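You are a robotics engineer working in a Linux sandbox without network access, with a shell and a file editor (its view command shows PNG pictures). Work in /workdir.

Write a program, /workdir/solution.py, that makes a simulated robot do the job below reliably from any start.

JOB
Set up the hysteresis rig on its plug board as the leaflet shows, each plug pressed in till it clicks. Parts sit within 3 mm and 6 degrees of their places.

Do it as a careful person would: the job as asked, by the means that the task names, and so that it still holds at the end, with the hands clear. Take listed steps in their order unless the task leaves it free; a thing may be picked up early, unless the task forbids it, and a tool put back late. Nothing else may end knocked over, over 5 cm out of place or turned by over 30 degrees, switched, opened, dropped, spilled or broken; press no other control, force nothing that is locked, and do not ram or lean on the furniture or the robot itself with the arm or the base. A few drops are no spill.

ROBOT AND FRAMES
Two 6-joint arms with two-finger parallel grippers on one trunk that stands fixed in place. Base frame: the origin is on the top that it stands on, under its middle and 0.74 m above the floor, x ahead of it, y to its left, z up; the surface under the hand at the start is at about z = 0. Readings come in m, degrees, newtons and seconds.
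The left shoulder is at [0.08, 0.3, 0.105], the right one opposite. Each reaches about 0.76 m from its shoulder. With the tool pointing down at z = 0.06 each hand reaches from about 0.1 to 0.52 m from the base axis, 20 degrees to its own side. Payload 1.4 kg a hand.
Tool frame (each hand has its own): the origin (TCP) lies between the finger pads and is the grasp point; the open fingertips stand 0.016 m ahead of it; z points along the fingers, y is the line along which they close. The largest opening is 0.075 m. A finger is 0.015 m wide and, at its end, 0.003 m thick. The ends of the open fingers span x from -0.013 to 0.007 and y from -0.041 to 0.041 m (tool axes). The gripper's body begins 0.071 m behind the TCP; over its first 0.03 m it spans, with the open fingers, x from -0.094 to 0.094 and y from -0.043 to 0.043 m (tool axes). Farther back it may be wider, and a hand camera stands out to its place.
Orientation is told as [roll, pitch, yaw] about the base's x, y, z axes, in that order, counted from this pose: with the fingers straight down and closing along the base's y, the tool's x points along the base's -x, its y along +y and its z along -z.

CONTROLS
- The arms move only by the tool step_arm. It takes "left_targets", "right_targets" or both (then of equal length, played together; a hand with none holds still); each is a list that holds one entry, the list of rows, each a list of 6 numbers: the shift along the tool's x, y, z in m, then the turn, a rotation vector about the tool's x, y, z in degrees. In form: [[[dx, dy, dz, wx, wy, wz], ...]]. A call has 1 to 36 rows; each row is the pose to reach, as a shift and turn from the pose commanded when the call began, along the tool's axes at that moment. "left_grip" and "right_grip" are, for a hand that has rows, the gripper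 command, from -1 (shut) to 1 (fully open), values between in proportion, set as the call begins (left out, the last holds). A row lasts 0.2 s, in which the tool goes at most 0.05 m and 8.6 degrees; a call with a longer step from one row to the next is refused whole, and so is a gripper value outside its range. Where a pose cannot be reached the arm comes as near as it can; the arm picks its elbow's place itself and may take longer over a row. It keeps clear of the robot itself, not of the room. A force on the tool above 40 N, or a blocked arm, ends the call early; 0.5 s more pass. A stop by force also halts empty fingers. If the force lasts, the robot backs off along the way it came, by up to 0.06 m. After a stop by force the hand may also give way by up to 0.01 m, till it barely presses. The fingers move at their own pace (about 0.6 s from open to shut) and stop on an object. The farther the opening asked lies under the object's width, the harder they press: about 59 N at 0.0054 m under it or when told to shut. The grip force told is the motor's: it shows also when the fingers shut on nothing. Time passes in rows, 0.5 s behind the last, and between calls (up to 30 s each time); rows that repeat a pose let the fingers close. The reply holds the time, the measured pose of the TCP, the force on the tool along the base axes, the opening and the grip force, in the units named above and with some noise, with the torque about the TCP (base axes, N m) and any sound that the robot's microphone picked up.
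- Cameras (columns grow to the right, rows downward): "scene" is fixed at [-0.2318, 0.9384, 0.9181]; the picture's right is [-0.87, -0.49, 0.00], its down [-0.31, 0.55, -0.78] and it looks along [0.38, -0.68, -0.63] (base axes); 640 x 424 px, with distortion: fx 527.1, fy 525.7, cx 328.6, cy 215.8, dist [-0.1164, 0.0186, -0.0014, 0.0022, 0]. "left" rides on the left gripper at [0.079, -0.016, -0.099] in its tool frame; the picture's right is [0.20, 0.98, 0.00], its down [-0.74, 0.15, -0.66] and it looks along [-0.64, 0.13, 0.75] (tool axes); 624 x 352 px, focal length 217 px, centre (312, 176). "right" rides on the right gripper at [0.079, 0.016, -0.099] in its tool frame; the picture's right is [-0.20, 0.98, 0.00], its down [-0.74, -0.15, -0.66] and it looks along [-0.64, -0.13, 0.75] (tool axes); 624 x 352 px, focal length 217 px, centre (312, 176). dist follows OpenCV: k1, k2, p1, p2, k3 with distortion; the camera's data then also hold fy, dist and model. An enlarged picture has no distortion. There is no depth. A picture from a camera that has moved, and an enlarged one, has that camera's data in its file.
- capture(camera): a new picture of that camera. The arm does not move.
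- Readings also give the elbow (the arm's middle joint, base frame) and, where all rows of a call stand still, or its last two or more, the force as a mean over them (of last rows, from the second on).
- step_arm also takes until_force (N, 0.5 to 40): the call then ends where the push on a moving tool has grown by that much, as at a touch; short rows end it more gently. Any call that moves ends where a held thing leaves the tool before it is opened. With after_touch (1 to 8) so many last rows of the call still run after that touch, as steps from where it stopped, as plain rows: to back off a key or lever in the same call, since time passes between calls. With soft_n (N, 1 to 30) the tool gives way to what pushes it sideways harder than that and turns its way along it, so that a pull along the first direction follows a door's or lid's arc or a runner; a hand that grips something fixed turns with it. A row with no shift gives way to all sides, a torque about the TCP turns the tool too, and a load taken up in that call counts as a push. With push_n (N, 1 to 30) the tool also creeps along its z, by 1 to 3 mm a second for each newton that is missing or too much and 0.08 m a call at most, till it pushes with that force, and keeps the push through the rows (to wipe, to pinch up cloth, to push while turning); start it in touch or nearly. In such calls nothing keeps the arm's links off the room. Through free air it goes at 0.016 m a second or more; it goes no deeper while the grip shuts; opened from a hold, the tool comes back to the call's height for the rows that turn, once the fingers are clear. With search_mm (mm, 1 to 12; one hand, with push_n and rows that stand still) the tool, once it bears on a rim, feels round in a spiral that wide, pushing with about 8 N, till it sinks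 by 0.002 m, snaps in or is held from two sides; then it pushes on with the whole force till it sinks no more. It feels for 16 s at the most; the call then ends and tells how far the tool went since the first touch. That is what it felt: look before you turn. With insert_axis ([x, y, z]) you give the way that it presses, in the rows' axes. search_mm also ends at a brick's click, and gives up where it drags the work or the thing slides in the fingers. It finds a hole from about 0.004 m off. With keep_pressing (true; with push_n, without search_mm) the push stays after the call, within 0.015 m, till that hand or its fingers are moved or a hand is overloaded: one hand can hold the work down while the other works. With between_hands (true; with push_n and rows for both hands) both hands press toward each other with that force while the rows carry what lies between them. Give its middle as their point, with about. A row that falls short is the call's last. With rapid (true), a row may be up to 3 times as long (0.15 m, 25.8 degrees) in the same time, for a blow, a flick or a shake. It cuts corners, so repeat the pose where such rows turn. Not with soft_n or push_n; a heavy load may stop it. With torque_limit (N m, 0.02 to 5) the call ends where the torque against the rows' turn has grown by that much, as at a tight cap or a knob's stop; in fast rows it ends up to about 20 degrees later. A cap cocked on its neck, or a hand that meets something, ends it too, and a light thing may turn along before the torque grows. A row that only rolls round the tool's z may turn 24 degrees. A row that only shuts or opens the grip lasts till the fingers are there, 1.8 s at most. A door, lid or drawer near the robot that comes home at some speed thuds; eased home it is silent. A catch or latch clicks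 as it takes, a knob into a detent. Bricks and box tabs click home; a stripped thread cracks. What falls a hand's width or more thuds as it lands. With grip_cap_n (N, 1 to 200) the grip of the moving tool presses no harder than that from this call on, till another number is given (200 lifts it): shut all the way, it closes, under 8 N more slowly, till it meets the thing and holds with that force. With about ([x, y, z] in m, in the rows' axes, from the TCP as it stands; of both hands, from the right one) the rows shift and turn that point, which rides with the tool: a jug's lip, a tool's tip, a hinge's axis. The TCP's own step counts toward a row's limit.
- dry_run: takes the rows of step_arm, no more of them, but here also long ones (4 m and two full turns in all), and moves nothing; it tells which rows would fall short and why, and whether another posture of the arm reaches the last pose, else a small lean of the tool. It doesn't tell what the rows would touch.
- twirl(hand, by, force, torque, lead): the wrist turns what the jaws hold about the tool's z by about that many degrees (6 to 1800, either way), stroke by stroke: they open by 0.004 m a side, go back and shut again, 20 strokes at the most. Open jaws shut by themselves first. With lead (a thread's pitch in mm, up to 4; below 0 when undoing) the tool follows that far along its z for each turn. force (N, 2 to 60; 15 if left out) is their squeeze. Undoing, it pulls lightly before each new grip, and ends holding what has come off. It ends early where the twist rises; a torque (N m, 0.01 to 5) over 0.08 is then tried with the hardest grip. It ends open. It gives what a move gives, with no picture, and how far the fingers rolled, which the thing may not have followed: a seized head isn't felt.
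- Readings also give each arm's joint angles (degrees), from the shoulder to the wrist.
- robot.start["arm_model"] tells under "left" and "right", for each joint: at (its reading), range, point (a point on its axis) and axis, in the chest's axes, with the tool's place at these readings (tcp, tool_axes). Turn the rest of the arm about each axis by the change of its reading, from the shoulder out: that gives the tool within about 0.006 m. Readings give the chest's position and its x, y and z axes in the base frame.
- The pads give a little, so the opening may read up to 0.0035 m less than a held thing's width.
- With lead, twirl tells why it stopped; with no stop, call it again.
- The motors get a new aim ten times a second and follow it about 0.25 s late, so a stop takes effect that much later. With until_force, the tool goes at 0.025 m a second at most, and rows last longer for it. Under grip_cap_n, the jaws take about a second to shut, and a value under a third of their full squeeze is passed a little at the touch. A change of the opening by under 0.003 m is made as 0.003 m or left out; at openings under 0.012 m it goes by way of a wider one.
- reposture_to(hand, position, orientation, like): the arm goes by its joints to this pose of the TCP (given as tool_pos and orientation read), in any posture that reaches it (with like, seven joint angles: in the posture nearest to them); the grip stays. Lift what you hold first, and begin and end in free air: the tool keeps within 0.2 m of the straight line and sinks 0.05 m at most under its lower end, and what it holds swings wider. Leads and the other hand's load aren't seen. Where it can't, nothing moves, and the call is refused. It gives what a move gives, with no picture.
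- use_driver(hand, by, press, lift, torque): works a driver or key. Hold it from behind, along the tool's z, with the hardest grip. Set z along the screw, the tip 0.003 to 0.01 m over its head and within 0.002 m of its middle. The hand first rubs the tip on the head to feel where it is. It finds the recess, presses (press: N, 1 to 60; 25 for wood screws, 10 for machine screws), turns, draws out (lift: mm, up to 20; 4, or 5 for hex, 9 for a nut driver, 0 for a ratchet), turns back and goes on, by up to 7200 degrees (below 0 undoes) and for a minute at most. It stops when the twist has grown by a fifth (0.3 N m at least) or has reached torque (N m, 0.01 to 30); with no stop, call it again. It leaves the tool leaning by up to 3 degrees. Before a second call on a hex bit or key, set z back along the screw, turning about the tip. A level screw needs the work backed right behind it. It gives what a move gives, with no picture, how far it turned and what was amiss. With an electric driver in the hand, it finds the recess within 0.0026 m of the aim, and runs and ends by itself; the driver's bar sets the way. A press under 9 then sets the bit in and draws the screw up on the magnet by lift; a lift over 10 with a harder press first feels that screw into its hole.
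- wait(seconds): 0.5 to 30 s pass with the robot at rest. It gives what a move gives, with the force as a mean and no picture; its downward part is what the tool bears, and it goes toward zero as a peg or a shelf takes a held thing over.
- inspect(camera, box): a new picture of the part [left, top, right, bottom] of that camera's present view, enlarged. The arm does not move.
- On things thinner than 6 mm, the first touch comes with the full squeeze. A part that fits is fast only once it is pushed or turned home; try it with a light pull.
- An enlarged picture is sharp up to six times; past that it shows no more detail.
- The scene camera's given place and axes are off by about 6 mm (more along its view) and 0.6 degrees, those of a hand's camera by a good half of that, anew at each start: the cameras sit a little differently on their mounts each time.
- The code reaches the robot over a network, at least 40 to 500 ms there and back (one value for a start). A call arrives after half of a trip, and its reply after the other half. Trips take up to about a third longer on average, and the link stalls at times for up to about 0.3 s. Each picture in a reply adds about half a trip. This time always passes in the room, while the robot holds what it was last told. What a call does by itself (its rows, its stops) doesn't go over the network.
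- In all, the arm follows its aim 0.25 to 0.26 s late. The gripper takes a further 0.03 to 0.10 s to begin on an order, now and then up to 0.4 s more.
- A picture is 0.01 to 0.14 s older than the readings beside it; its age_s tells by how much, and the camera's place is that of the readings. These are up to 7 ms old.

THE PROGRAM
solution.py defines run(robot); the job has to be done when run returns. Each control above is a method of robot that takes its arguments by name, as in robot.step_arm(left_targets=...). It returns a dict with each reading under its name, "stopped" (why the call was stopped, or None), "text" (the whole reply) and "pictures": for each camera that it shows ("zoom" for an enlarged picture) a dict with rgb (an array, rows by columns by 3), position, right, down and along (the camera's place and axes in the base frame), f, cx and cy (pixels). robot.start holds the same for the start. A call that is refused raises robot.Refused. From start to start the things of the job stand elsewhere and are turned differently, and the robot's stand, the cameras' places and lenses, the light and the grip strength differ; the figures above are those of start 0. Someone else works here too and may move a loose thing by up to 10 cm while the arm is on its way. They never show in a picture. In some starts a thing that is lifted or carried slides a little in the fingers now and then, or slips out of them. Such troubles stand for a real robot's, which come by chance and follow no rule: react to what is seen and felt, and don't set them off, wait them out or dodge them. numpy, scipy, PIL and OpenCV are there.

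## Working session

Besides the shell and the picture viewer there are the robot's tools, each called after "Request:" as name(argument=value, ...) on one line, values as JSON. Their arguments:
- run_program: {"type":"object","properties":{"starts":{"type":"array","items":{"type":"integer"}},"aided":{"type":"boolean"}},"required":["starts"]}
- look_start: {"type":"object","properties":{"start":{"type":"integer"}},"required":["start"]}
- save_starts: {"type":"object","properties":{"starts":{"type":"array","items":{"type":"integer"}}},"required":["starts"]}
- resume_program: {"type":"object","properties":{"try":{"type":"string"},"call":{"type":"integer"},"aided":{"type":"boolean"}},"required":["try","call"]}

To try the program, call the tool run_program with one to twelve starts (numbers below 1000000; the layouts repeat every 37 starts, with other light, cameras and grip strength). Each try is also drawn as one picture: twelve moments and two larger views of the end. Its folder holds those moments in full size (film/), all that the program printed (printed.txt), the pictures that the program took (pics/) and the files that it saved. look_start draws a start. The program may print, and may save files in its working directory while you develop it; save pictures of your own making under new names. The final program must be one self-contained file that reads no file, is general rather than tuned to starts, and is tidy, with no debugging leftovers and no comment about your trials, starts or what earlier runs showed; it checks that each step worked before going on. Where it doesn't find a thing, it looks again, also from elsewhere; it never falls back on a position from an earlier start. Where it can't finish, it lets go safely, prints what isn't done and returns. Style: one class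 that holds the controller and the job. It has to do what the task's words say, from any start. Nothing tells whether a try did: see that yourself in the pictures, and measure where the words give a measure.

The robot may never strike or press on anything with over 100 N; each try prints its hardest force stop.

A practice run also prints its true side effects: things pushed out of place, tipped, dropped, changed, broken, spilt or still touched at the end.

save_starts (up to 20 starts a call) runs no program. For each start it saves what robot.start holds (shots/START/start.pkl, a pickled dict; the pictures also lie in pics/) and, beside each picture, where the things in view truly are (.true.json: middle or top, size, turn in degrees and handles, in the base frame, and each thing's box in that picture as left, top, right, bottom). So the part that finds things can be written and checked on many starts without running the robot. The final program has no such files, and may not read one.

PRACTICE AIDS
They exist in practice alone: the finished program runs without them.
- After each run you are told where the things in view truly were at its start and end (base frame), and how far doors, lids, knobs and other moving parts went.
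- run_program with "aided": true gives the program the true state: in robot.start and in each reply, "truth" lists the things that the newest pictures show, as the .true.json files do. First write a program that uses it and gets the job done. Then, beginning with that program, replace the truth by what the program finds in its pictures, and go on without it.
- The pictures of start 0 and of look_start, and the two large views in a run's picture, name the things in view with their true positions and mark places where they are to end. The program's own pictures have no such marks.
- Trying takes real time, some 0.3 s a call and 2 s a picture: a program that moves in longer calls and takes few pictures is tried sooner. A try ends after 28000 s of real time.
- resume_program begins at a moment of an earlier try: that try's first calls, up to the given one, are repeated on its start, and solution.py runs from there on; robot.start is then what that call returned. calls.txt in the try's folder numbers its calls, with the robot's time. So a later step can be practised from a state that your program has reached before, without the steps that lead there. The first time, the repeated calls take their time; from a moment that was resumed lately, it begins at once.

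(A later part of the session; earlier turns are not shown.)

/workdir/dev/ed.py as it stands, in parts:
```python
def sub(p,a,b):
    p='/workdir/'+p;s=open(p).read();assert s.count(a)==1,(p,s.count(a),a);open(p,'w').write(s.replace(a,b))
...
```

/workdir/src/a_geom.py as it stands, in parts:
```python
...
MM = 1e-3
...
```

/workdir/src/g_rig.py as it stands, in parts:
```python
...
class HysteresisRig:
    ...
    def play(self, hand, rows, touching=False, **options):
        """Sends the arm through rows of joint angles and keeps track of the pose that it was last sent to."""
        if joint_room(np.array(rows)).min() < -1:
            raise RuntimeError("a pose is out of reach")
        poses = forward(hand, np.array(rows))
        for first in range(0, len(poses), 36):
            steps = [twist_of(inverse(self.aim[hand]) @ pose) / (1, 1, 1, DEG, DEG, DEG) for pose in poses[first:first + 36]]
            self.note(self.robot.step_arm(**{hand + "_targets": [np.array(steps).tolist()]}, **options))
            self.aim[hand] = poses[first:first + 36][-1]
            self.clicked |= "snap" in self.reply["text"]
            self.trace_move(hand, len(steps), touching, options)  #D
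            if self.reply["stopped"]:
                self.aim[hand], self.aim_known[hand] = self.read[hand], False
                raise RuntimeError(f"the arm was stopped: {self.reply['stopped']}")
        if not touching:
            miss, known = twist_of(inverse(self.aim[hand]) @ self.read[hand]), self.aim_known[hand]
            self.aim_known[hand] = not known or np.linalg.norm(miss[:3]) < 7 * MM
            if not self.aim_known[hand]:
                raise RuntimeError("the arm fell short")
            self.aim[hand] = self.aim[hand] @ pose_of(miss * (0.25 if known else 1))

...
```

```bash
cd /workdir && cat src/f_plan.py; cat dev/build.sh dev/tr.sh dev/show.py dev/rl.py dev/ed.py
```

```text
# ---------------------------------------------------------------- free room

MAP_LOW, MAP_CELL, MAP_SIZE = np.array([-0.3, -1.0]), MM, (1200, 2000)


def surface(solids, spacing):
    """Points on the surfaces of convex solids, about so far apart."""
    points = []
    for solid in solids:
        for triangle in solid.corners[ConvexHull(solid.corners).simplices]:
            count = int(np.linalg.norm(triangle - np.roll(triangle, 1, 0), axis=1).max() / spacing * 2) + 1
            points += [np.array([i, j, count - i - j]) @ triangle / count for i in range(count + 1) for j in range(count + 1 - i)]
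    points = np.array(points)
    kept = list(np.unique(np.concatenate([s.corners for s in solids]).round(5), axis=0))
    distance = np.linalg.norm(points[:, None] - kept, axis=2).min(1)
    while distance.max() > spacing * 0.75:
        kept.append(points[distance.argmax()])
        distance = np.minimum(distance, np.linalg.norm(points - kept[-1], axis=1))
    return np.array(kept)


FINGER_POINTS = np.r_[surface(FINGERS[1][:1], 8 * MM), surface(FINGERS[1][1:], 20 * MM)]
BODY_POINTS = {hand: np.r_[surface(PALM[:1], 30 * MM), surface(PALM[1:], 45 * MM), surface(CAMERA[hand] + STALK[hand], 22 * MM)]
               for hand in HANDS}
LINK_SOLIDS = {1: cuboid(-38, 38, -42, 42, -40, 300), 2: cuboid(-85, 32, -36, 36, -30, 280), 3: cuboid(-97, 35, -36, 36, 10, 105)}
LINK_POINTS = {link: surface([solid], 60 * MM) for link, solid in LINK_SOLIDS.items()}
FIXTURES = [cuboid(-120, 45, -50, 50, 0, 400)] + [cuboid(20, 100, 300 * s - 102, 300 * s + 102, 0, 20) for s in (-1, 1)] + [
    cuboid(15, 110, 300 * s - 50, 300 * s + 50, 0, 150) for s in (-1, 1)]


def gripper_points(hand, width):
    finger = FINGER_POINTS + (0, width / 2, 0)
    return np.r_[finger, finger * (1, -1, 1), BODY_POINTS[hand]]


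def arm_solids(arm, joints, width):
    links = true_links(arm, joints)
    return (sum((placed([solid], links[link]) for link, solid in LINK_SOLIDS.items()), [])
            + placed(gripper_solids(width) + CAMERA[arm.hand] + STALK[arm.hand], links[-1]))


def height_map(solids):
    """The height of the tallest solid over each cell of the table."""
    heights = np.zeros(MAP_SIZE, np.float32)
    for solid in sorted(solids, key=lambda solid: solid.corners[:, 2].max()):
        cells = ((solid.corners[:, :2] - MAP_LOW) / MAP_CELL * 16)[:, ::-1].round().astype(np.int32)
        cv2.fillConvexPoly(heights, cv2.convexHull(cells), float(solid.corners[:, 2].max()), shift=4)
    return heights


def widened(heights, margin):
    size = 2 * round(margin / MAP_CELL) + 1
    return cv2.dilate(heights, np.ones((size, size), np.uint8)) + margin


def headroom(heights, points):
    """How far the points lie above the map, at the least, for each set of points."""
    cells = np.clip((points[..., :2] - MAP_LOW) / MAP_CELL + 0.5, 0, np.array(MAP_SIZE) - 1).astype(np.int32)
    return (points[..., 2] - heights[cells[..., 0], cells[..., 1]]).min(-1)


def leaflet_solids(pose):
    """The leaning leaflet as a flight of steps, with the room behind it."""
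    return placed([cuboid(-215, 215, y, y + 10.2, -6, 1) for y in np.arange(-153, 153, 10.2)] + [cuboid(-215, 215, 150, 153, -130, 0)], pose)


def cloth_heights(colours, solids):
    """Mounds over the large coloured patches that no known thing explains."""
    cells = FLOOR_PLAN.size // 2
    share = colours.shares[:cells, [LABEL[name] for name in ("blue", "yellow", "red", "green")]].max(1)
    covered = ((share > 0.6) & (clearance(colours.points[:cells], solids) > 0.012)).reshape(FLOOR_PLAN.shape[:2]).astype(np.uint8)
    covered = cv2.morphologyEx(cv2.morphologyEx(covered, cv2.MORPH_CLOSE, np.ones((3, 3))), cv2.MORPH_OPEN, np.ones((7, 7)))
    inside = cv2.distanceTransform(covered, cv2.DIST_L2, 3) * CELL
    corner = (FLOOR_PLAN[0, 0] - MAP_LOW) / MAP_CELL
    scale = np.array([[CELL / MAP_CELL, 0, corner[1]], [0, CELL / MAP_CELL, corner[0]]])
    return cv2.warpAffine(np.minimum(1.5 * inside, 0.1), scale, MAP_SIZE[::-1])


def arm_is_clear(heights, arm, joints, tool_points):
    """For each row of joint angles: is the arm, with these points of the tool's frame, above the map and off itself?"""
    links = true_links(arm, joints)
    points = carry(links[-1], tool_points)
    upper_arm = abs(carry(inverse(links[1]), points[:, ::3]) - (0, 0, 0.13)) < (0.043, 0.045, 0.17)
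    return ((headroom(heights, points) > 0) & (headroom(heights, carry(links[3], LINK_POINTS[3])) > 0)
            & (headroom(heights, carry(links[2], LINK_POINTS[2])) > 0) & ~upper_arm.all(2).any(1))


def route(near_map, far_map, arm, start, goal, tool_points, rng):
    """Joint waypoints to the goal that keep well above the map, and just above it close to both ends; or None."""
    ends = true_tool(arm, np.array([start, goal]))

    def free(a, b):
        joints = np.linspace(a, b, int(abs(b - a).max()) + 3)[1:]
        probes = carry(true_tool(arm, joints), tool_points[::40])
        close = np.linalg.norm(probes[:, None] - carry(ends, tool_points[::40]), axis=3).max(2).min(1) < 0.055
        return all(arm_is_clear(heights, arm, joints[rows], tool_points).all()
                   for heights, rows in ((near_map, close), (far_map, ~close)) if rows.any())

    def length(*joints):
        return sum(np.linalg.norm((b - a) * (1, 1.5, 1, 0.6, 0.5, 0.3)) for a, b in zip(joints, joints[1:]))

    if free(start, goal):
        return [goal]
    exits = joints_for(arm, np.concatenate([np.r_[shift(z=rise) @ ends, ends @ shift(z=-rise)] for rise in (0.03, 0.05, 0.08)]))
    for spread in (2, 7, 20):
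        vias = start + rng.uniform(-0.3, 1.3, (70, 1)).clip(0, 1) * (goal - start) + rng.normal(0, spread, (70, 6))
        vias[:, 1:3] -= rng.uniform(0, 15 + spread, (70, 1)) * (1, 0.3)
        vias = np.r_[exits, vias.clip(JOINT_LOW + 4, JOINT_HIGH - 4)]
        vias = vias[joint_room(vias) > 3]
        vias = vias[arm_is_clear(far_map, arm, vias, tool_points)]
        firsts, lasts = [via for via in vias if free(start, via)], [via for via in vias if free(via, goal)]
        for a, b in sorted(itertools.product(firsts, lasts), key=lambda pair: length(start, *pair, goal))[:150]:
            if free(a, b):
                return [a, b, goal]
    return None


def viewpoints(far_map, arm, mount, point, solids, tool_points, rng):
    """Joint angles at which the hand's camera has a near and free view of the point, with the camera's places."""
    count = 1500
    aimed = turn(2, rng.uniform(0, 360, count)) @ turn(0, rng.uniform(125, 175, count)) @ turn(2, rng.uniform(0, 360, count))
    eyes = point - aimed[:, :3, 2] * rng.uniform(0.15, 0.26, (count, 1))
    cameras = aimed @ turn(0, -20)
    cameras[:, :3, 3] = eyes
    joints = joints_for(arm, cameras @ inverse(mount))
    keep = (joint_room(joints) > 5) & ~hidden(point, eyes, [s for s in solids if clearance(point[None], [s])[0] > 0])
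    keep[keep] = arm_is_clear(far_map, arm, joints[keep], tool_points)
    return joints[keep], eyes[keep]


# ---------------------------------------------------------------- grasps and transfers

FINGER_GAPS = (7 * MM, 4.5 * MM, 2.5 * MM)
BACK_OFF = 0.045
ENTRY = {"core": 12 * MM, "yoke": 7 * MM, **dict.fromkeys(COILS, 50 * MM), **dict.fromkeys(SOCKETS, 14 * MM)}
# A grip is the axis along which the fingers close, the point that they close on, the width, the room that the open
# fingers have to leave, and the spots of the pad (x, z, cost) that may lie on that point.
PLUG_PADS = [(0, 6.5, 0), (0, 10, 0.15), (0, 13.5, 0.45)]
GRIPS = {"link": [(0, (0, 0, 14.5), 18, 3, PLUG_PADS), (1, (0, 0, 14.5), 36, 3, PLUG_PADS)]
         + [(2, (x, 0, 14), 28, 0.4, [(0, 16, 1), (7, 16, 1.3), (-5, 16, 1.3)]) for x in (-2.8, 2.8)],
         "red": [(axis, (0, 0, 8), 43, 3, [(0, 4, 0), (0, 10, 0.3)]) for axis in (0, 1)],
         "core": [(axis, (0, 0, z), 20, 3, [(0, 9, cost), (0, 13, cost + 0.3)]) for axis, z, cost in ((1, 13, 0), (2, 10, 0.5))]
         + [(axis, (x, 0, 53), 20, 3, [(0, 5, 0.6), (0, 9, 0.7), (0, 13, 0.9)]) for axis in (0, 1) for x in (-34, 34)],
         "yoke": [(axis, (0, 0, z), 20, 3, [(0, 6, cost), (0, 10, cost + 0.2)]) for axis, z, cost in ((1, 11, 0), (2, 10, 0.5))]}


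def grasps_of(kind):
    """The tool's poses in the part's frame in which the hand fits round it, with their widths and costs."""
    shape, rows = SHAPES[kind], []
    for axis, point, width, room, pads in GRIPS[kind]:
        closing = (turn(2, -90), np.eye(4), turn(0, 90))[axis]
        opening = width * MM + 2 * FINGER_GAPS[1]
        points, solids = np.concatenate([gripper_points(hand, opening) for hand in HANDS]), gripper_solids(opening)
        for (x, z, cost), angle, flip in itertools.product(pads, np.arange(0, 360, 7.5), (0, 180)):
            tool = shift(*np.array(point) * MM) @ closing @ turn(1, angle) @ turn(2, flip) @ shift(-x * MM, 0, -z * MM)
            if min(clearance(carry(tool, points), shape.solids).min(), clearance(carry(inverse(tool), shape.skin), solids).min()) > room * MM:
                rows.append((tool, width * MM, cost))
    return Record(**dict(zip(("tool", "width", "cost"), map(np.array, zip(*rows)))))


GRASPS = {kind: grasps_of(kind) for kind in GRIPS}
GRASPS.update(dict.fromkeys(SOCKETS, GRASPS["link"]), blue=GRASPS["red"])


def handling_costs(maps, arm, grasps, poses, lifts, gap=FINGER_GAPS[1]):
    """What it costs to take up or set down a part in each pose with each grasp; infinite where it cannot be done."""
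    costs = np.full((len(poses), len(grasps.tool)), np.inf)
    downward = -poses[:, 2, :3] @ grasps.tool[:, :3, 2].T
    for width in np.unique(grasps.width):
        i, j = np.nonzero((downward > 0.5) & (grasps.width == width))
        tools = poses[i] @ grasps.tool[j]
        points = gripper_points(arm.hand, width + 2 * gap)
        keep = headroom(maps[0], carry(tools, points[::9])) > 0
        keep[keep] = joint_room(backward(arm.hand, inverse(arm.stand) @ tools[keep]) - arm.offset) > 3
        i, j, tools = i[keep], j[keep], tools[keep]
        lifted = tools.copy()
        lifted[:, 2, 3] += lifts[i]
        joints = joints_for(arm, np.array([tools, lifted, tools @ shift(z=-BACK_OFF)]))
        room = joint_room(joints).min(0)
        keep = (room > 3) & (abs(joints - joints[0]).max((0, 2)) < 45)
        for stage in (0, 2):
            keep[keep] = arm_is_clear(maps[0], arm, joints[stage, keep], points)
        i, j, tools, room = i[keep], j[keep], tools[keep], room[keep]
        cramped = sum(headroom(heights, carry(tools, points)) < 0 for heights in maps[1:])
        costs[i, j] = 1 + grasps.cost[j] + (1 - downward[i, j]) + 0.06 * np.maximum(12 - room, 0) + 0.35 * cramped
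    return costs


def camera_dip(poses, grasps):
    """The sine of the angle at which the hand's camera looks down on a part in each pose, for each grasp."""
    return -poses[:, 2, :3] @ (grasps.tool[:, :3, :3] @ (-0.58, 0, 0.81)).T


def resting_places(kind, heights, centre, count, rng):
    """Poses in which the part can be set down on flat, free ground: near the centre or between the arms."""
    shape = SHAPES[kind]
    rests = UPRIGHTS[[2, 3, 2, 3, 4, 5] if kind in SOCKETS else [0, 0, 4, 5] if kind == "core" else [0]]
    trials = 8 * count
    spots = np.where(rng.random((trials, 1)) < 0.5, rng.normal(centre[:2], 0.13, (trials, 2)), rng.normal((0.28, 0), 0.1, (trials, 2)))
    poses = turn(2, rng.uniform(0, 360, trials)) @ rests[rng.integers(0, len(rests), trials)] @ shift(*-shape.middle)
    poses[:, :2, 3] += spots
    around = carry(poses, shape.middle + (shape.outline - shape.middle) + 9 * MM * np.sign(shape.outline - shape.middle))
    cells = np.clip((around[..., :2] - MAP_LOW) / MAP_CELL, 0, np.array(MAP_SIZE) - 1).astype(int)
    ground = heights[cells[..., 0], cells[..., 1]]
    level = np.isin((ground[:, 0] / MM).round(), (0, TRAY_TOP, BOARD_TOP)) & (np.ptp(ground, axis=1) < 0.1 * MM)
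    poses[:, 2, 3] += ground[:, 0] - carry(poses, shape.outline)[..., 2].min(1)
    return poses[level & (abs(spots - (0.3, 0)) < (0.17, 0.5)).all(1)][:count]


def costs_to_go(costs, places):
    """The least cost of the transfers to a goal: once a part has come to each place, and once it is held in each grasp."""
    extra = np.array([place.extra for place in places])
    arrived = np.where([place.goal is not None for place in places], 0, np.inf)
    for _ in range(4):
        arrived = np.minimum(arrived, extra + (costs + (costs + arrived[:, None]).min(0)).min(1))
    return arrived, (costs + arrived[:, None]).min(0)


#!/bin/bash
# usage: build.sh debug [STOP_AT] | final | files...
cd /workdir
if [ "$1" = debug ]; then cat src/[a-g]_*.py dev/dbg.py | sed "s/^STOP_AT = .*/STOP_AT = ${2:-4}/;s/^FIRST_STEP = .*/FIRST_STEP = ${3:-0}/" > solution.py
elif [ "$1" = final ]; then cat src/[a-g]_*.py | sed '/#D$/d' > solution.py
else cat "$@" > solution.py; fi
python -c "import ast;ast.parse(open('solution.py').read())"; python -m pyflakes solution.py 2>/dev/null | head
#!/bin/bash
# tr.sh RUN [grep -v pattern]: compact trace
grep -v "${2:-  move}" /workdir/runs/$1/trace.txt | cut -c1-${3:-170}
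exec(open('/workdir/dev/rl.py').read())
L=loadrun(sys.argv[1]);ks=[int(a) for a in sys.argv[2:]]
ims=[]
for k in ks:
    im=overlay(getview(L,k),2 if len(ks)<=2 else 1.25);cv2.putText(im,str(k),(5,20),0,.7,(0,0,255),2);ims.append(im)
mont(ims,1 if len(ks)<=2 else 2,'f')
# run-log helpers: load(run) -> log with views (rgb, pose, fits)
exec(open('/workdir/dev/lib.py').read())
def rundir(run): return sorted(glob.glob(f'/workdir/runs/{run}*'))[0] if not os.path.isdir(f'/workdir/runs/{run}') else f'/workdir/runs/{run}'
def loadrun(run):
    d=rundir(run);L=pickle.load(open(d+'/log.pkl','rb'))
    files=sorted((f for f in glob.glob(d+'/pics/*.png') if not os.path.basename(f).startswith('000')),key=lambda f:int(os.path.basename(f).split('_')[0]))
    for v,f in zip(L['views'],files): v['file']=f
    return L
def getview(L,k):
    e=L['views'][k];rgb=cv2.imread(e['file'])[...,::-1].copy();st=next((s for s in L['states'] if s['cast'].get(e['hand']) is not None),None)
    v=Record(hand=e['hand'],joints=e['joints'],rgb=rgb,f=e['f'],centre=e['centre'],whole=e['whole'],pose=e['pose'],image=cv2.GaussianBlur(rgb,(0,0),.6),blurred=cv2.GaussianBlur(rgb,(0,0),1.8),carried=gripper_solids(e['width']),tool=e['tool'],fits=e['fits'],width=e['width'])
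    v.obstacles=placed(v.carried,e['tool']);v.labels=labelled(rgb,st['cast'][e['hand']] if st else np.ones(3));paint(v,v.obstacles,MM)
    for f in v.fits: f['solids']=[convex(c) for c in f['obstacles']]
    return v
def overlay(v,S=2,gamma=.7):
    im=cv2.resize((255*(v.rgb[...,::-1]/255.)**gamma).astype('u1'),None,fx=S,fy=S,interpolation=cv2.INTER_CUBIC)
    for fi in v.fits:
        f=features(v,SHAPES[fi['kind']],fi['pose'],fi['solids']+v.obstacles);px,_=project(v,carry(inverse(v.pose)@fi['pose'],f.point))
        for p,k in zip(px,f.kind): cv2.circle(im,tuple(np.round(((p+.5)*S-.5)*16).astype(int)),16,[(255,0,255),(255,255,0),(0,255,0),(0,0,255)][int(k)],-1,cv2.LINE_AA,4)
    return im
def sub(p,a,b):
    p='/workdir/'+p;s=open(p).read();assert s.count(a)==1,(p,s.count(a),a);open(p,'w').write(s.replace(a,b))
def method(name,new,p='src/g_rig.py',indent='    '):
    """replace a def (up to the next def / section line at the same indent)"""
    import re
    p='/workdir/'+p;s=open(p).read();m=re.search(rf'^{indent}def {name}\(.*?(?=^{indent}(def |@|# ----)|^(def |class |[A-Z_]+ = |# ----)|\Z)',s[:],re.S|re.M) if indent else None
    if not indent:
        i=s.index(f'\ndef {name}(')+1;m2=re.search(r'\n\n\n|\Z',s[i:]);s=s[:i]+new.strip('\n')+s[i+m2.start():]
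    else: s=s[:m.start()]+new.strip('\n')+'\n\n'*bool(new.strip())+s[m.end():]
    open(p,'w').write(s)
```

```bash
cd /workdir && export OMP_NUM_THREADS=1 && python - <<'E'
exec(open('dev/ed.py').read())
sub('src/g_rig.py','np.linalg.norm(miss[:3]) < 7 * MM','np.linalg.norm(miss[:3]) < 15 * MM')
E
bash dev/build.sh debug 3 0; grep -n "out of reach" -r runs/017_start2/trace.txt | cut -c1-400; head -c 1500 runs/017_start2/calls.txt
```

```text
131:193   move l 18  [ 9.7 -4.6  7.3 -0.5  0.1 -3.9] F [ 1.4 -0.4  0.3] w33.7  left hand out of reach, approached as far as the arm can: row 17 (row 17: the arm would meet the robot's body; short by 0.01 m and 3.0 degrees)
1 2.6 s step_arm
2 5.3 s step_arm
3 7.3 s step_arm
4 7.5 s inspect
5 7.7 s inspect
6 7.9 s capture
7 11.8 s step_arm
8 11.9 s inspect
9 12.2 s inspect
10 12.3 s capture
11 14.9 s step_arm
12 15.0 s inspect
13 15.2 s inspect
14 15.4 s capture
15 18.3 s step_arm
16 18.4 s inspect
17 18.6 s inspect
18 18.8 s capture
19 23.5 s step_arm
20 23.7 s inspect
21 23.9 s inspect
22 24.1 s capture
23 28.4 s step_arm
24 28.5 s inspect
25 28.7 s inspect
26 28.9 s capture
27 32.0 s step_arm
28 32.2 s inspect
29 32.4 s inspect
30 32.6 s capture
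31 36.3 s step_arm
32 36.5 s inspect
33 36.6 s inspect
34 36.8 s capture
35 40.2 s step_arm
36 40.3 s inspect
37 40.5 s inspect
38 40.7 s capture
39 43.7 s step_arm
40 45.8 s step_arm
41 45.9 s inspect
42 46.1 s inspect
43 46.3 s capture
44 50.2 s step_arm
45 50.3 s inspect
46 50.5 s inspect
47 50.7 s capture
48 53.2 s step_arm
49 53.4 s inspect
50 53.6 s inspect
51 53.8 s capture
52 56.7 s step_arm
53 56.8 s inspect
54 57.0 s inspect
55 57.2 s capture
56 62.0 s step_arm
57 62.1 s inspect
58 62.3 s inspect
59 62.5 s capture
60 66.8 s step_arm
61 67.0 s inspect
62 67.2 s inspect
63 67.3 s capture
64 70.6 s step_arm
65 70.7 s inspect
66 70.9 s inspect
67 71.1 s capture
68 74.8 s step_arm
69 75.0 s inspect
70 75.2 s inspect
71 75.4 s capture
72 78.7 s step_arm
73 78.8 s inspect
74 79.0 s inspect
75 79.2 s capture
76 97.9 s step_arm
77 102.7 s step_arm
78 102.9 s inspect
79 104.3 s step_arm
80 104.4 s inspect
81 105.6 s step_arm
82 107.0 s step_arm
83 108.
```

View /workdir/start0/pics/000_scene.png

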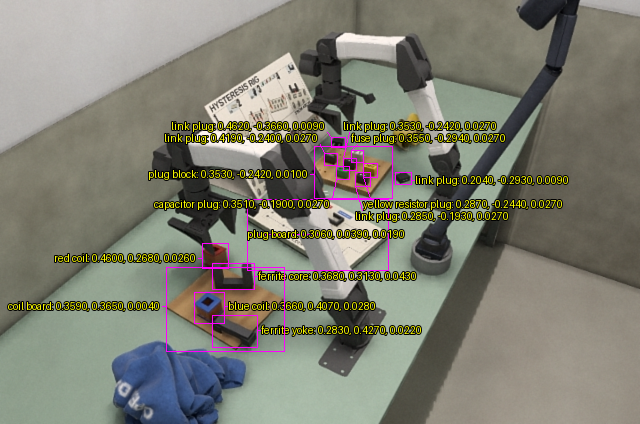

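Request:
run_program(starts=[1,2,3,5])

```text
start 1: the program ran to its end; ended at 459 s after 332 calls; force stops 0; side effects: none; picture: runs/018_start1/film.png
truly, at the start (base frame, m): plug board middle [0.38, -0.094, 0.019], turned -86.0 degrees; ferrite core middle [0.446, 0.119, 0.043], turned 159.0 degrees; red coil middle [0.363, 0.267, 0.028], turned 80.0 degrees; blue coil middle [0.285, 0.288, 0.025], turned 87.0 degrees; ferrite yoke middle [0.245, 0.182, 0.019], turned 134.0 degrees; fuse plug middle [0.355, -0.442, 0.027], turned -90.0 degrees; yellow resistor plug middle [0.289, -0.39, 0.027], turned -90.0 degrees; orange resistor plug middle [0.352, -0.284, 0.009], turned -115.0 degrees; capacitor plug middle [0.42, -0.282, 0.009], turned -103.0 degrees; link plug middle [0.289, -0.338, 0.027], turned -90.0 degrees; link plug middle [0.289, -0.442, 0.027], turned -90.0 degrees; link plug middle [0.264, -0.517, 0.009], turned -75.0 degrees; link plug middle [0.421, -0.39, 0.027], turned -90.0 degrees; link plug middle [0.502, -0.325, 0.009], turned 4.0 degrees; plug block middle [0.355, -0.39, 0.01], turned -90.0 degrees; coil board middle [0.355, 0.19, 0.004], turned -90.0 degrees
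truly, at the end (base frame, m): plug board middle [0.38, -0.094, 0.019], turned -86.0 degrees; ferrite core middle [0.446, 0.119, 0.043], turned 159.0 degrees; red coil middle [0.363, 0.267, 0.028], turned 80.0 degrees; blue coil middle [0.285, 0.288, 0.025], turned 87.0 degrees; ferrite yoke middle [0.245, 0.182, 0.019], turned 134.0 degrees; fuse plug middle [0.355, -0.442, 0.027], turned -90.0 degrees; yellow resistor plug middle [0.289, -0.39, 0.027], turned -90.0 degrees; orange resistor plug middle [0.352, -0.284, 0.009], turned -115.0 degrees; capacitor plug middle [0.42, -0.282, 0.009], turned -103.0 degrees; link plug middle [0.289, -0.338, 0.027], turned -90.0 degrees; link plug middle [0.298, -0.517, 0.009], turned -85.0 degrees; link plug middle [0.257, -0.524, 0.009], turned 117.0 degrees; link plug middle [0.421, -0.39, 0.027], turned -90.0 degrees; link plug middle [0.502, -0.325, 0.009], turned 4.0 degrees; plug block middle [0.355, -0.39, 0.01], turned -90.0 degrees; blue t-shirt middle [0.287, 0.473, 0.044], its own corners (two of the hem, then the upper outer ends) [[0.193, 0.464, 0.003], [0.297, 0.491, 0.002], [0.206, 0.344, 0.012], [0.218, 0.532, 0.001]], the middle of its top edge [0.397, 0.44, 0.005], 12% lying open
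Looking again: the link plug does not go in
Looking again: the link plug does not go in
Looking again: a part had to be put aside
stopped for debugging
done 0 cpu 66

start 2: the program ran to its end; ended at 886 s after 581 calls; force stops 1, the hardest at 41 N; side effects: loop series is still touched; picture: runs/018_start2/film.png
truly, at the start (base frame, m): plug board middle [0.292, 0.064, 0.019], turned -92.0 degrees; ferrite core middle [0.253, 0.38, 0.043], turned 99.0 degrees; red coil middle [0.4, 0.422, 0.028], turned 142.0 degrees; blue coil middle [0.32, 0.341, 0.028], turned -61.0 degrees; ferrite yoke middle [0.188, 0.353, 0.019], turned 104.0 degrees; fuse plug middle [0.292, -0.353, 0.009], turned -56.0 degrees; yellow resistor plug middle [0.243, -0.238, 0.027], turned -89.0 degrees; orange resistor plug middle [0.374, -0.184, 0.027], turned -89.0 degrees; capacitor plug middle [0.413, -0.344, 0.009], turned 11.0 degrees; link plug middle [0.309, -0.186, 0.027], turned -89.0 degrees; link plug middle [0.185, -0.336, 0.009], turned -66.0 degrees; link plug middle [0.309, -0.237, 0.027], turned -89.0 degrees; link plug middle [0.221, -0.126, 0.009], turned -171.0 degrees; link plug middle [0.376, -0.288, 0.027], turned -89.0 degrees; plug block middle [0.309, -0.237, 0.01], turned -89.0 degrees; coil board middle [0.304, 0.354, 0.004], turned -87.0 degrees
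truly, at the end (base frame, m): plug board middle [0.292, 0.064, 0.019], turned -92.0 degrees; ferrite core middle [0.253, 0.38, 0.043], turned 99.0 degrees; red coil middle [0.4, 0.422, 0.028], turned 142.0 degrees; blue coil middle [0.32, 0.341, 0.028], turned -61.0 degrees; ferrite yoke middle [0.188, 0.353, 0.019], turned 104.0 degrees; fuse plug middle [0.26, -0.054, 0.035], turned 110.0 degrees; yellow resistor plug middle [0.244, 0.186, 0.033], turned -92.0 degrees; orange resistor plug middle [0.327, -0.077, 0.034], turned -92.0 degrees; capacitor plug middle [0.413, -0.344, 0.009], turned 11.0 degrees; link plug middle [0.24, 0.066, 0.033], turned -92.0 degrees; link plug middle [0.238, 0.006, 0.033], turned -92.0 degrees; link plug middle [0.336, 0.155, 0.034], turned -92.0 degrees; link plug middle [0.329, -0.029, 0.034], turned -92.0 degrees; link plug middle [0.242, 0.126, 0.033], turned -92.0 degrees; plug block middle [0.305, -0.238, 0.01], turned -90.0 degrees; coil board middle [0.304, 0.354, 0.004], turned -87.0 degrees
Looking again: the fuse plug is not where it was
Looking again: the fuse plug is not where it was
Looking again: the arm was stopped: stopped in row 3 (right hand): the force on the tool passed its limit at 41 N (the readings are from after the stop); the commanded pose is now the measured one
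stopped for debugging
done 6 cpu 159

start 3: the program ran to its end; ended at 544 s after 430 calls; force stops 0; side effects: none; picture: runs/018_start3/film.png
truly, at the start (base frame, m): plug board middle [0.358, -0.068, 0.019], turned -94.0 degrees; ferrite core middle [0.442, 0.164, 0.043], turned -36.0 degrees; red coil middle [0.356, 0.199, 0.028], turned -92.0 degrees; blue coil middle [0.461, 0.322, 0.026], turned -101.0 degrees; ferrite yoke middle [0.266, 0.221, 0.022], turned -33.0 degrees; fuse plug middle [0.355, -0.392, 0.027], turned -90.0 degrees; yellow resistor plug middle [0.289, -0.34, 0.027], turned -90.0 degrees; orange resistor plug middle [0.479, -0.43, 0.009], turned 160.0 degrees; capacitor plug middle [0.355, -0.288, 0.027], turned -90.0 degrees; link plug middle [0.289, -0.288, 0.027], turned -90.0 degrees; link plug middle [0.433, -0.458, 0.009], turned 10.0 degrees; link plug middle [0.355, -0.34, 0.027], turned -90.0 degrees; link plug middle [0.421, -0.34, 0.027], turned -90.0 degrees; link plug middle [0.495, -0.335, 0.009], turned -116.0 degrees; plug block middle [0.355, -0.34, 0.01], turned -90.0 degrees; coil board middle [0.352, 0.242, 0.004], turned -92.0 degrees
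truly, at the end (base frame, m): plug board middle [0.357, -0.071, 0.019], turned -93.0 degrees; ferrite core middle [0.442, 0.164, 0.043], turned -36.0 degrees; red coil middle [0.356, 0.199, 0.028], turned -92.0 degrees; blue coil middle [0.461, 0.322, 0.026], turned -101.0 degrees; ferrite yoke middle [0.266, 0.221, 0.022], turned -33.0 degrees; fuse plug middle [0.355, -0.392, 0.027], turned -90.0 degrees; yellow resistor plug middle [0.289, -0.34, 0.027], turned -90.0 degrees; orange resistor plug middle [0.479, -0.43, 0.009], turned 160.0 degrees; capacitor plug middle [0.355, -0.289, 0.027], turned -90.0 degrees; link plug middle [0.308, -0.008, 0.034], turned -93.0 degrees; link plug middle [0.305, -0.068, 0.033], turned -93.0 degrees; link plug middle [0.392, -0.165, 0.034], turned -93.0 degrees; link plug middle [0.402, 0.019, 0.034], turned -93.0 degrees; link plug middle [0.302, -0.128, 0.034], turned -93.0 degrees; plug block middle [0.355, -0.341, 0.01], turned -90.0 degrees; blue t-shirt middle [0.287, 0.523, 0.044], its own corners (two of the hem, then the upper outer ends) [[0.193, 0.514, 0.003], [0.297, 0.541, 0.002], [0.206, 0.394, 0.012], [0.218, 0.582, 0.001]], the middle of its top edge [0.397, 0.49, 0.005], 12% lying open
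Looking again: the fuse plug does not show in the fingers
Looking again: the fuse plug does not show in the fingers
Looking again: a part had to be put aside
stopped for debugging
done 5 cpu 85

start 5: the program ran to its end; ended at 388 s after 280 calls; force stops 0; side effects: none; picture: runs/018_start5/film.png
truly, at the start (base frame, m): plug board middle [0.364, 0.017, 0.019], turned -88.0 degrees; ferrite core middle [0.427, 0.338, 0.043], turned -150.0 degrees; red coil middle [0.423, 0.252, 0.028], turned 73.0 degrees; blue coil middle [0.348, 0.337, 0.028], turned -92.0 degrees; ferrite yoke middle [0.259, 0.323, 0.022], turned -57.0 degrees; fuse plug middle [0.355, -0.342, 0.027], turned -90.0 degrees; yellow resistor plug middle [0.289, -0.29, 0.027], turned -90.0 degrees; orange resistor plug middle [0.421, -0.238, 0.027], turned -90.0 degrees; capacitor plug middle [0.245, -0.188, 0.009], turned 176.0 degrees; link plug middle [0.23, -0.253, 0.009], turned 89.0 degrees; link plug middle [0.207, -0.369, 0.009], turned 115.0 degrees; link plug middle [0.355, -0.29, 0.027], turned -90.0 degrees; link plug middle [0.421, -0.29, 0.027], turned -90.0 degrees; link plug middle [0.303, -0.411, 0.009], turned -155.0 degrees; plug block middle [0.355, -0.29, 0.01], turned -90.0 degrees; coil board middle [0.342, 0.295, 0.004], turned -92.0 degrees
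truly, at the end (base frame, m): plug board middle [0.364, 0.017, 0.019], turned -88.0 degrees; ferrite core middle [0.427, 0.338, 0.043], turned -150.0 degrees; red coil middle [0.423, 0.252, 0.028], turned 73.0 degrees; ferrite yoke middle [0.259, 0.323, 0.022], turned -57.0 degrees; fuse plug middle [0.355, -0.342, 0.027], turned -90.0 degrees; yellow resistor plug middle [0.289, -0.29, 0.027], turned -90.0 degrees; orange resistor plug middle [0.421, -0.238, 0.027], turned -90.0 degrees; capacitor plug middle [0.245, -0.188, 0.009], turned 176.0 degrees; link plug middle [0.23, -0.253, 0.009], turned 89.0 degrees; link plug middle [0.207, -0.369, 0.009], turned 115.0 degrees; link plug middle [0.401, 0.11, 0.034], turned -88.0 degrees; link plug middle [0.31, 0.075, 0.033], turned 92.0 degrees; link plug middle [0.303, -0.411, 0.009], turned -155.0 degrees; blue t-shirt middle [0.287, 0.573, 0.044], its own corners (two of the hem, then the upper outer ends) [[0.193, 0.564, 0.003], [0.297, 0.591, 0.002], [0.206, 0.444, 0.012], [0.218, 0.632, 0.001]], the middle of its top edge [0.397, 0.54, 0.005], 12% lying open; yellow lens cloth middle [0.28, -0.582, 0.022], its own corners [[0.246, -0.501, 0.001], [0.237, -0.574, 0.018], [0.296, -0.715, 0.001], [0.249, -0.598, 0.028]], 18% lying open; plug block middle [0.355, -0.29, 0.01], turned -90.0 degrees
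Looking again: the link plug does not go in
Looking again: the fingers do not get round the link plug
Looking again: the arm fell short
stopped for debugging
done 2 cpu 68
```

```bash
cd /workdir; bash dev/tr.sh 018_start2 "  move\| fit" 150
```

```text
78 parts link^:0.83[ 365 -291   34] link^:0.78[ 300 -238   34] yellow^:0.88[ 234 -237   34] orange^:0.87[ 367 -187   34] link^:0.81[ 301 -186   34] yo
78 pick link hand=right cost=5.23 tool=[ 300 -245   46] z[ 0.   0.5 -0.9] x[-0.  -0.9 -0.5] width=0.036 gap=0.007 on=block
116 place link cost=2.14 on=board goal=True pose=[338 152  26] z[0. 0. 1.] x[0.1 1.  0. ] tool=[338 147  53] z[ 0.   0.5 -0.9] x[-0.1 -0.9 -0.5]
123 line up distance=2.39 angle=0.32
125 line up distance=0.454 angle=0.178
129 feel height=6 lag=2.33
133 press depth=17 clicked=True force=[-0.8 -3.6 13.4] lag=10.9
137 placed link on=board goal=True clicked=True miss=[-0.  -0.3  1.3  0.  -0.1  0.3]
137 pick link hand=right cost=2.37 tool=[ 366 -293   44] z[ 0.   0.3 -1. ] x[-0.  -1.  -0.3] width=0.036 gap=0.007 on=block
149 place link cost=1.03 on=board goal=True pose=[248 125  26] z[0. 0. 1.] x[0.1 1.  0. ] tool=[249 124  52] z[ 0.   0.2 -1. ] x[-0.1 -1.  -0.2]
156 line up distance=0.964 angle=0.375
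159 feel height=6 lag=5.91
162 ring height=6 lag=5.81
165 ring height=6 lag=6.21
165 rim error=0.329 off=[ 2.1  0.3 13.7  0.1 -0.8 -0.1]
169 line up distance=1.64 angle=0.257
171 line up distance=0.454 angle=0.123
174 feel height=6 lag=1.43
179 press depth=17 clicked=True force=[-1.4 -5.2 14.6] lag=10.5
183 placed link on=board goal=True clicked=True miss=[ 0.1  0.2  0.2 -0.   0.1  0.2]
183 pick link hand=right cost=2.32 tool=[ 301 -188   44] z[-0.   0.1 -1. ] x[-0.  -1.  -0.1] width=0.036 gap=0.007 on=block
195 place link cost=1.01 on=board goal=True pose=[244  66  26] z[0. 0. 1.] x[0.1 1.  0. ] tool=[245  66  50] z[ 0.   0.1 -1. ] x[-0.1 -1.  -0.1]
201 line up distance=0.807 angle=0.177
204 feel height=6 lag=6.74
207 ring height=6 lag=6.84
211 ring height=6 lag=6.74
211 rim error=-0.176 off=[ 1.3  1.2 14.2  0.2 -0.7 -0.1]
214 line up distance=0.704 angle=0.194
218 feel height=6 lag=0.703
221 press depth=13 clicked=True force=[ 0.   1.1 14.6] lag=7.32
224 placed link on=board goal=True clicked=True miss=[ 0.2  0.2 -0.2  0.1  0.2  0.1]
224 pick link hand=left cost=12.4 tool=[ 216 -116   22] z[-0.  -0.1 -1. ] x[ 0.   1.  -0.1] width=0.036 gap=0.007 on=None
258 place link cost=9.75 on=None goal=False pose=[317 -27  35] z[-1.   0.2  0. ] x[ 0. -0.  1.] tool=[299 -23  49] z[ 0.1 -0.  -1. ] x[-1.   0.2 -0.1]
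269 pick link hand=right cost=8.24 tool=[293 -21  44] z[ 0.7 -0.1 -0.7] x[-0.7  0.1 -0.7] width=0.036 gap=0.0045 on=None
290 place link cost=4.64 on=block goal=False pose=[ 300 -290   20] z[0. 0. 1.] x[-0. -1.  0.] tool=[ 299 -302   45] z[ 0.   0.7 -0.7] x[0.  0.7 0.7]
298 line up distance=0.516 angle=0.19
302 feel height=6 lag=9.7
305 ring height=6 lag=-0.00353
309 placed link on=block goal=False clicked=False miss=[-0.4 -0.8  0.1  0.4 -0.1  0.1]
309 pick link hand=right cost=2.32 tool=[ 296 -292   45] z[ 0.   0.1 -1. ] x[-0.  -1.  -0.1] width=0.036 gap=0.007 on=block
325 place link cost=1.01 on=board goal=True pose=[330 -32  26] z[0. 0. 1.] x[-0.1 -1.   0. ] tool=[331 -31  50] z[ 0.   0.1 -1. ] x[-0.1 -1.  -0.1]
331 line up distance=1.18 angle=0.283
335 feel height=6 lag=2.22
337 press depth=13 clicked=True force=[-1.   0.  14.6] lag=8.25
341 placed link on=board goal=True clicked=True miss=[-0.2 -0.2  0.9  0.1 -0.3  0.3]
341 pick link hand=right cost=13.1 tool=[ 168 -336   28] z[ 0. -0. -1.] x[-0.4  0.9 -0. ] width=0.028 gap=0.007 on=None
364 place link cost=9.71 on=None goal=False pose=[232  19  35] z[ 0.5 -0.9  0. ] x[-0.  0.  1.] tool=[238   5  54] z[ 0.  0. -1.] x[-0.9 -0.5 -0. ]
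375 pick link hand=right cost=8.21 tool=[243  -3  44] z[-0.3  0.6 -0.7] x[ 0.3 -0.6 -0.7] width=0.036 gap=0.0045 on=None
390 place link cost=4.59 on=block goal=False pose=[ 297 -292   20] z[0. 0. 1.] x[-0. -1.  0.] tool=[ 296 -303   43] z[ 0.   0.7 -0.7] x[0.  0.7 0.7]
400 line up distance=1.77 angle=0.268
402 line up distance=0.198 angle=0.179
406 feel height=6 lag=9.69
409 ring height=6 lag=1.69
413 placed link on=block goal=False clicked=False miss=[-0.3 -0.8  0.1  0.3 -0.1 -0.5]
413 pick link hand=right cost=2.3 tool=[ 294 -292   45] z[ 0. -0. -1.] x[-1.  0. -0.] width=0.018 gap=0.007 on=block
427 place link cost=1 on=board goal=True pose=[240   6  26] z[0. 0. 1.] x[-0.1 -1.   0. ] tool=[239   6  51] z[ 0. -0. -1.] x[-1.   0.1 -0. ]
433 line up distance=1.98 angle=0.568
435 line up distance=0.218 angle=0.187
438 feel height=6 lag=8.11
442 ring height=6 lag=7.71
445 ring height=6 lag=7.81
445 rim error=-1.4 off=[ 0.7 -0.5 15.4 -0.3  1.2 -0. ]
449 line up distance=1.42 angle=0.474
451 line up distance=0.276 angle=0.0892
454 feel height=6 lag=6.81
458 ring height=6 lag=2.21
460 press depth=13 clicked=True force=[ 4.   0.4 18.3] lag=7.89
464 placed link on=board goal=True clicked=True miss=[ 0.3 -0.2 -0.5 -0.2  0.2 -0.1]
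464 pick white hand=right cost=9.35 tool=[ 278 -360   22] z[ 0. -0. -1.] x[-0.2 -1.   0. ] width=0.036 gap=0.007 on=None
476 TROUBLE the fuse plug is not where it was
557 check link share=0.853 count=334
557 check link share=0.911 count=349
557 check link share=0.866 count=306
557 check link share=0.926 count=337
557 check link share=0.899 count=355
557 parts link^:0.78[338 153  41] link^:0.62[326 -31  41] link^:0.83[244 126  40] link^:0.81[240  67  40] link^:0.80[236   6  39] white:0.56[   0    0
557 place white cost=7.45 on=None goal=False pose=[262 -59  35] z[-0.4  0.9  0. ] x[ 0. -0.  1.] tool=[256 -46  48] z[ 0. -0. -1.] x[-0.4  0.9 -0. ]
583 pick white hand=left cost=5.95 tool=[251 -36  42] z[ 0.4 -0.8 -0.5] x[-0.2  0.5 -0.9] width=0.036 gap=0.0045 on=None
594 TROUBLE the fuse plug is not where it was
673 check link share=0.825 count=326
673 check link share=0.907 count=364
673 check link share=0.853 count=306
673 check link share=0.902 count=337
673 check link share=0.934 count=363
673 parts link^:0.78[338 153  41] link^:0.62[326 -30  41] link^:0.83[244 127  40] link^:0.81[240  67  40] link^:0.80[236   6  39] yellow^:0.89[ 231 -2
732 parts link^:0.78[338 153  41] link^:0.62[326 -30  41] link^:0.83[244 127  40] link^:0.81[240  67  40] link^:0.80[236   6  39] yellow^:0.89[ 231 -2
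752 parts link^:0.78[338 153  41] link^:0.62[326 -30  41] link^:0.83[244 127  40] link^:0.81[240  67  40] link^:0.80[236   6  39] yellow^:0.89[ 231 -2
752 pick yellow hand=right cost=3.37 tool=[ 231 -241   44] z[ 0.   0.4 -0.9] x[-0.  -0.9 -0.4] width=0.036 gap=0.007 on=block
776 place yellow cost=1.56 on=board goal=True pose=[247 186  26] z[0. 0. 1.] x[0.1 1.  0. ] tool=[248 185  50] z[ 0.   0.4 -0.9] x[-0.1 -0.9 -0.4]
784 line up distance=2.2 angle=0.247
786 line up distance=0.608 angle=0.103
790 feel height=6 lag=3.93
794 ring height=6 lag=2.33
799 press depth=20 clicked=True force=[-1.1 -6.2 15.3] lag=12.7
803 placed yellow on=board goal=True clicked=True miss=[-0.   0.  -0.2  0.2 -0.   0.1]
803 pick orange hand=right cost=2.3 tool=[ 365 -188   45] z[ 0.  0. -1.] x[-1.  0. -0.] width=0.018 gap=0.007 on=block
815 place orange cost=1 on=board goal=True pose=[326 -79  26] z[0. 0. 1.] x[0.1 1.  0. ] tool=[325 -80  50] z[ 0. -0. -1.] x[-1.   0.1 -0. ]
820 line up distance=1.77 angle=0.425
822 line up distance=0.188 angle=0.365
826 feel height=6 lag=7.3
829 ring height=6 lag=7.2
832 ring height=6 lag=7.4
832 rim error=-0.871 off=[-1.7  1.  14.9  0.5 -0.8 -0.2]
836 line up distance=1.88 angle=0.577
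838 line up distance=0.316 angle=0.262
842 feel height=6 lag=7.1
845 ring height=6 lag=7
848 ring height=6 lag=6.9
848 rim error=-0.496 off=[-0.9 -0.  14.5 -0.1 -1.1 -0.1]
852 line up distance=1.66 angle=0.569
854 line up distance=6.34 angle=1.82
856 line up distance=6.01 angle=1.74
858 line up distance=0.481 angle=0.27
862 feel height=6 lag=6.84
865 ring height=6 lag=6.94
869 ring height=6 lag=6.94
869 rim error=-0.751 off=[-0.8  0.2 14.8 -0.2 -0.8 -0.1]
872 line up distance=3.59 angle=1.05
875 line up distance=0.108 angle=0.205
878 feel height=6 lag=2.57
886 TROUBLE the arm was stopped: stopped in row 3 (right hand): the force on the tool passed its limit at 41 N (the readings are from after the stop);
```

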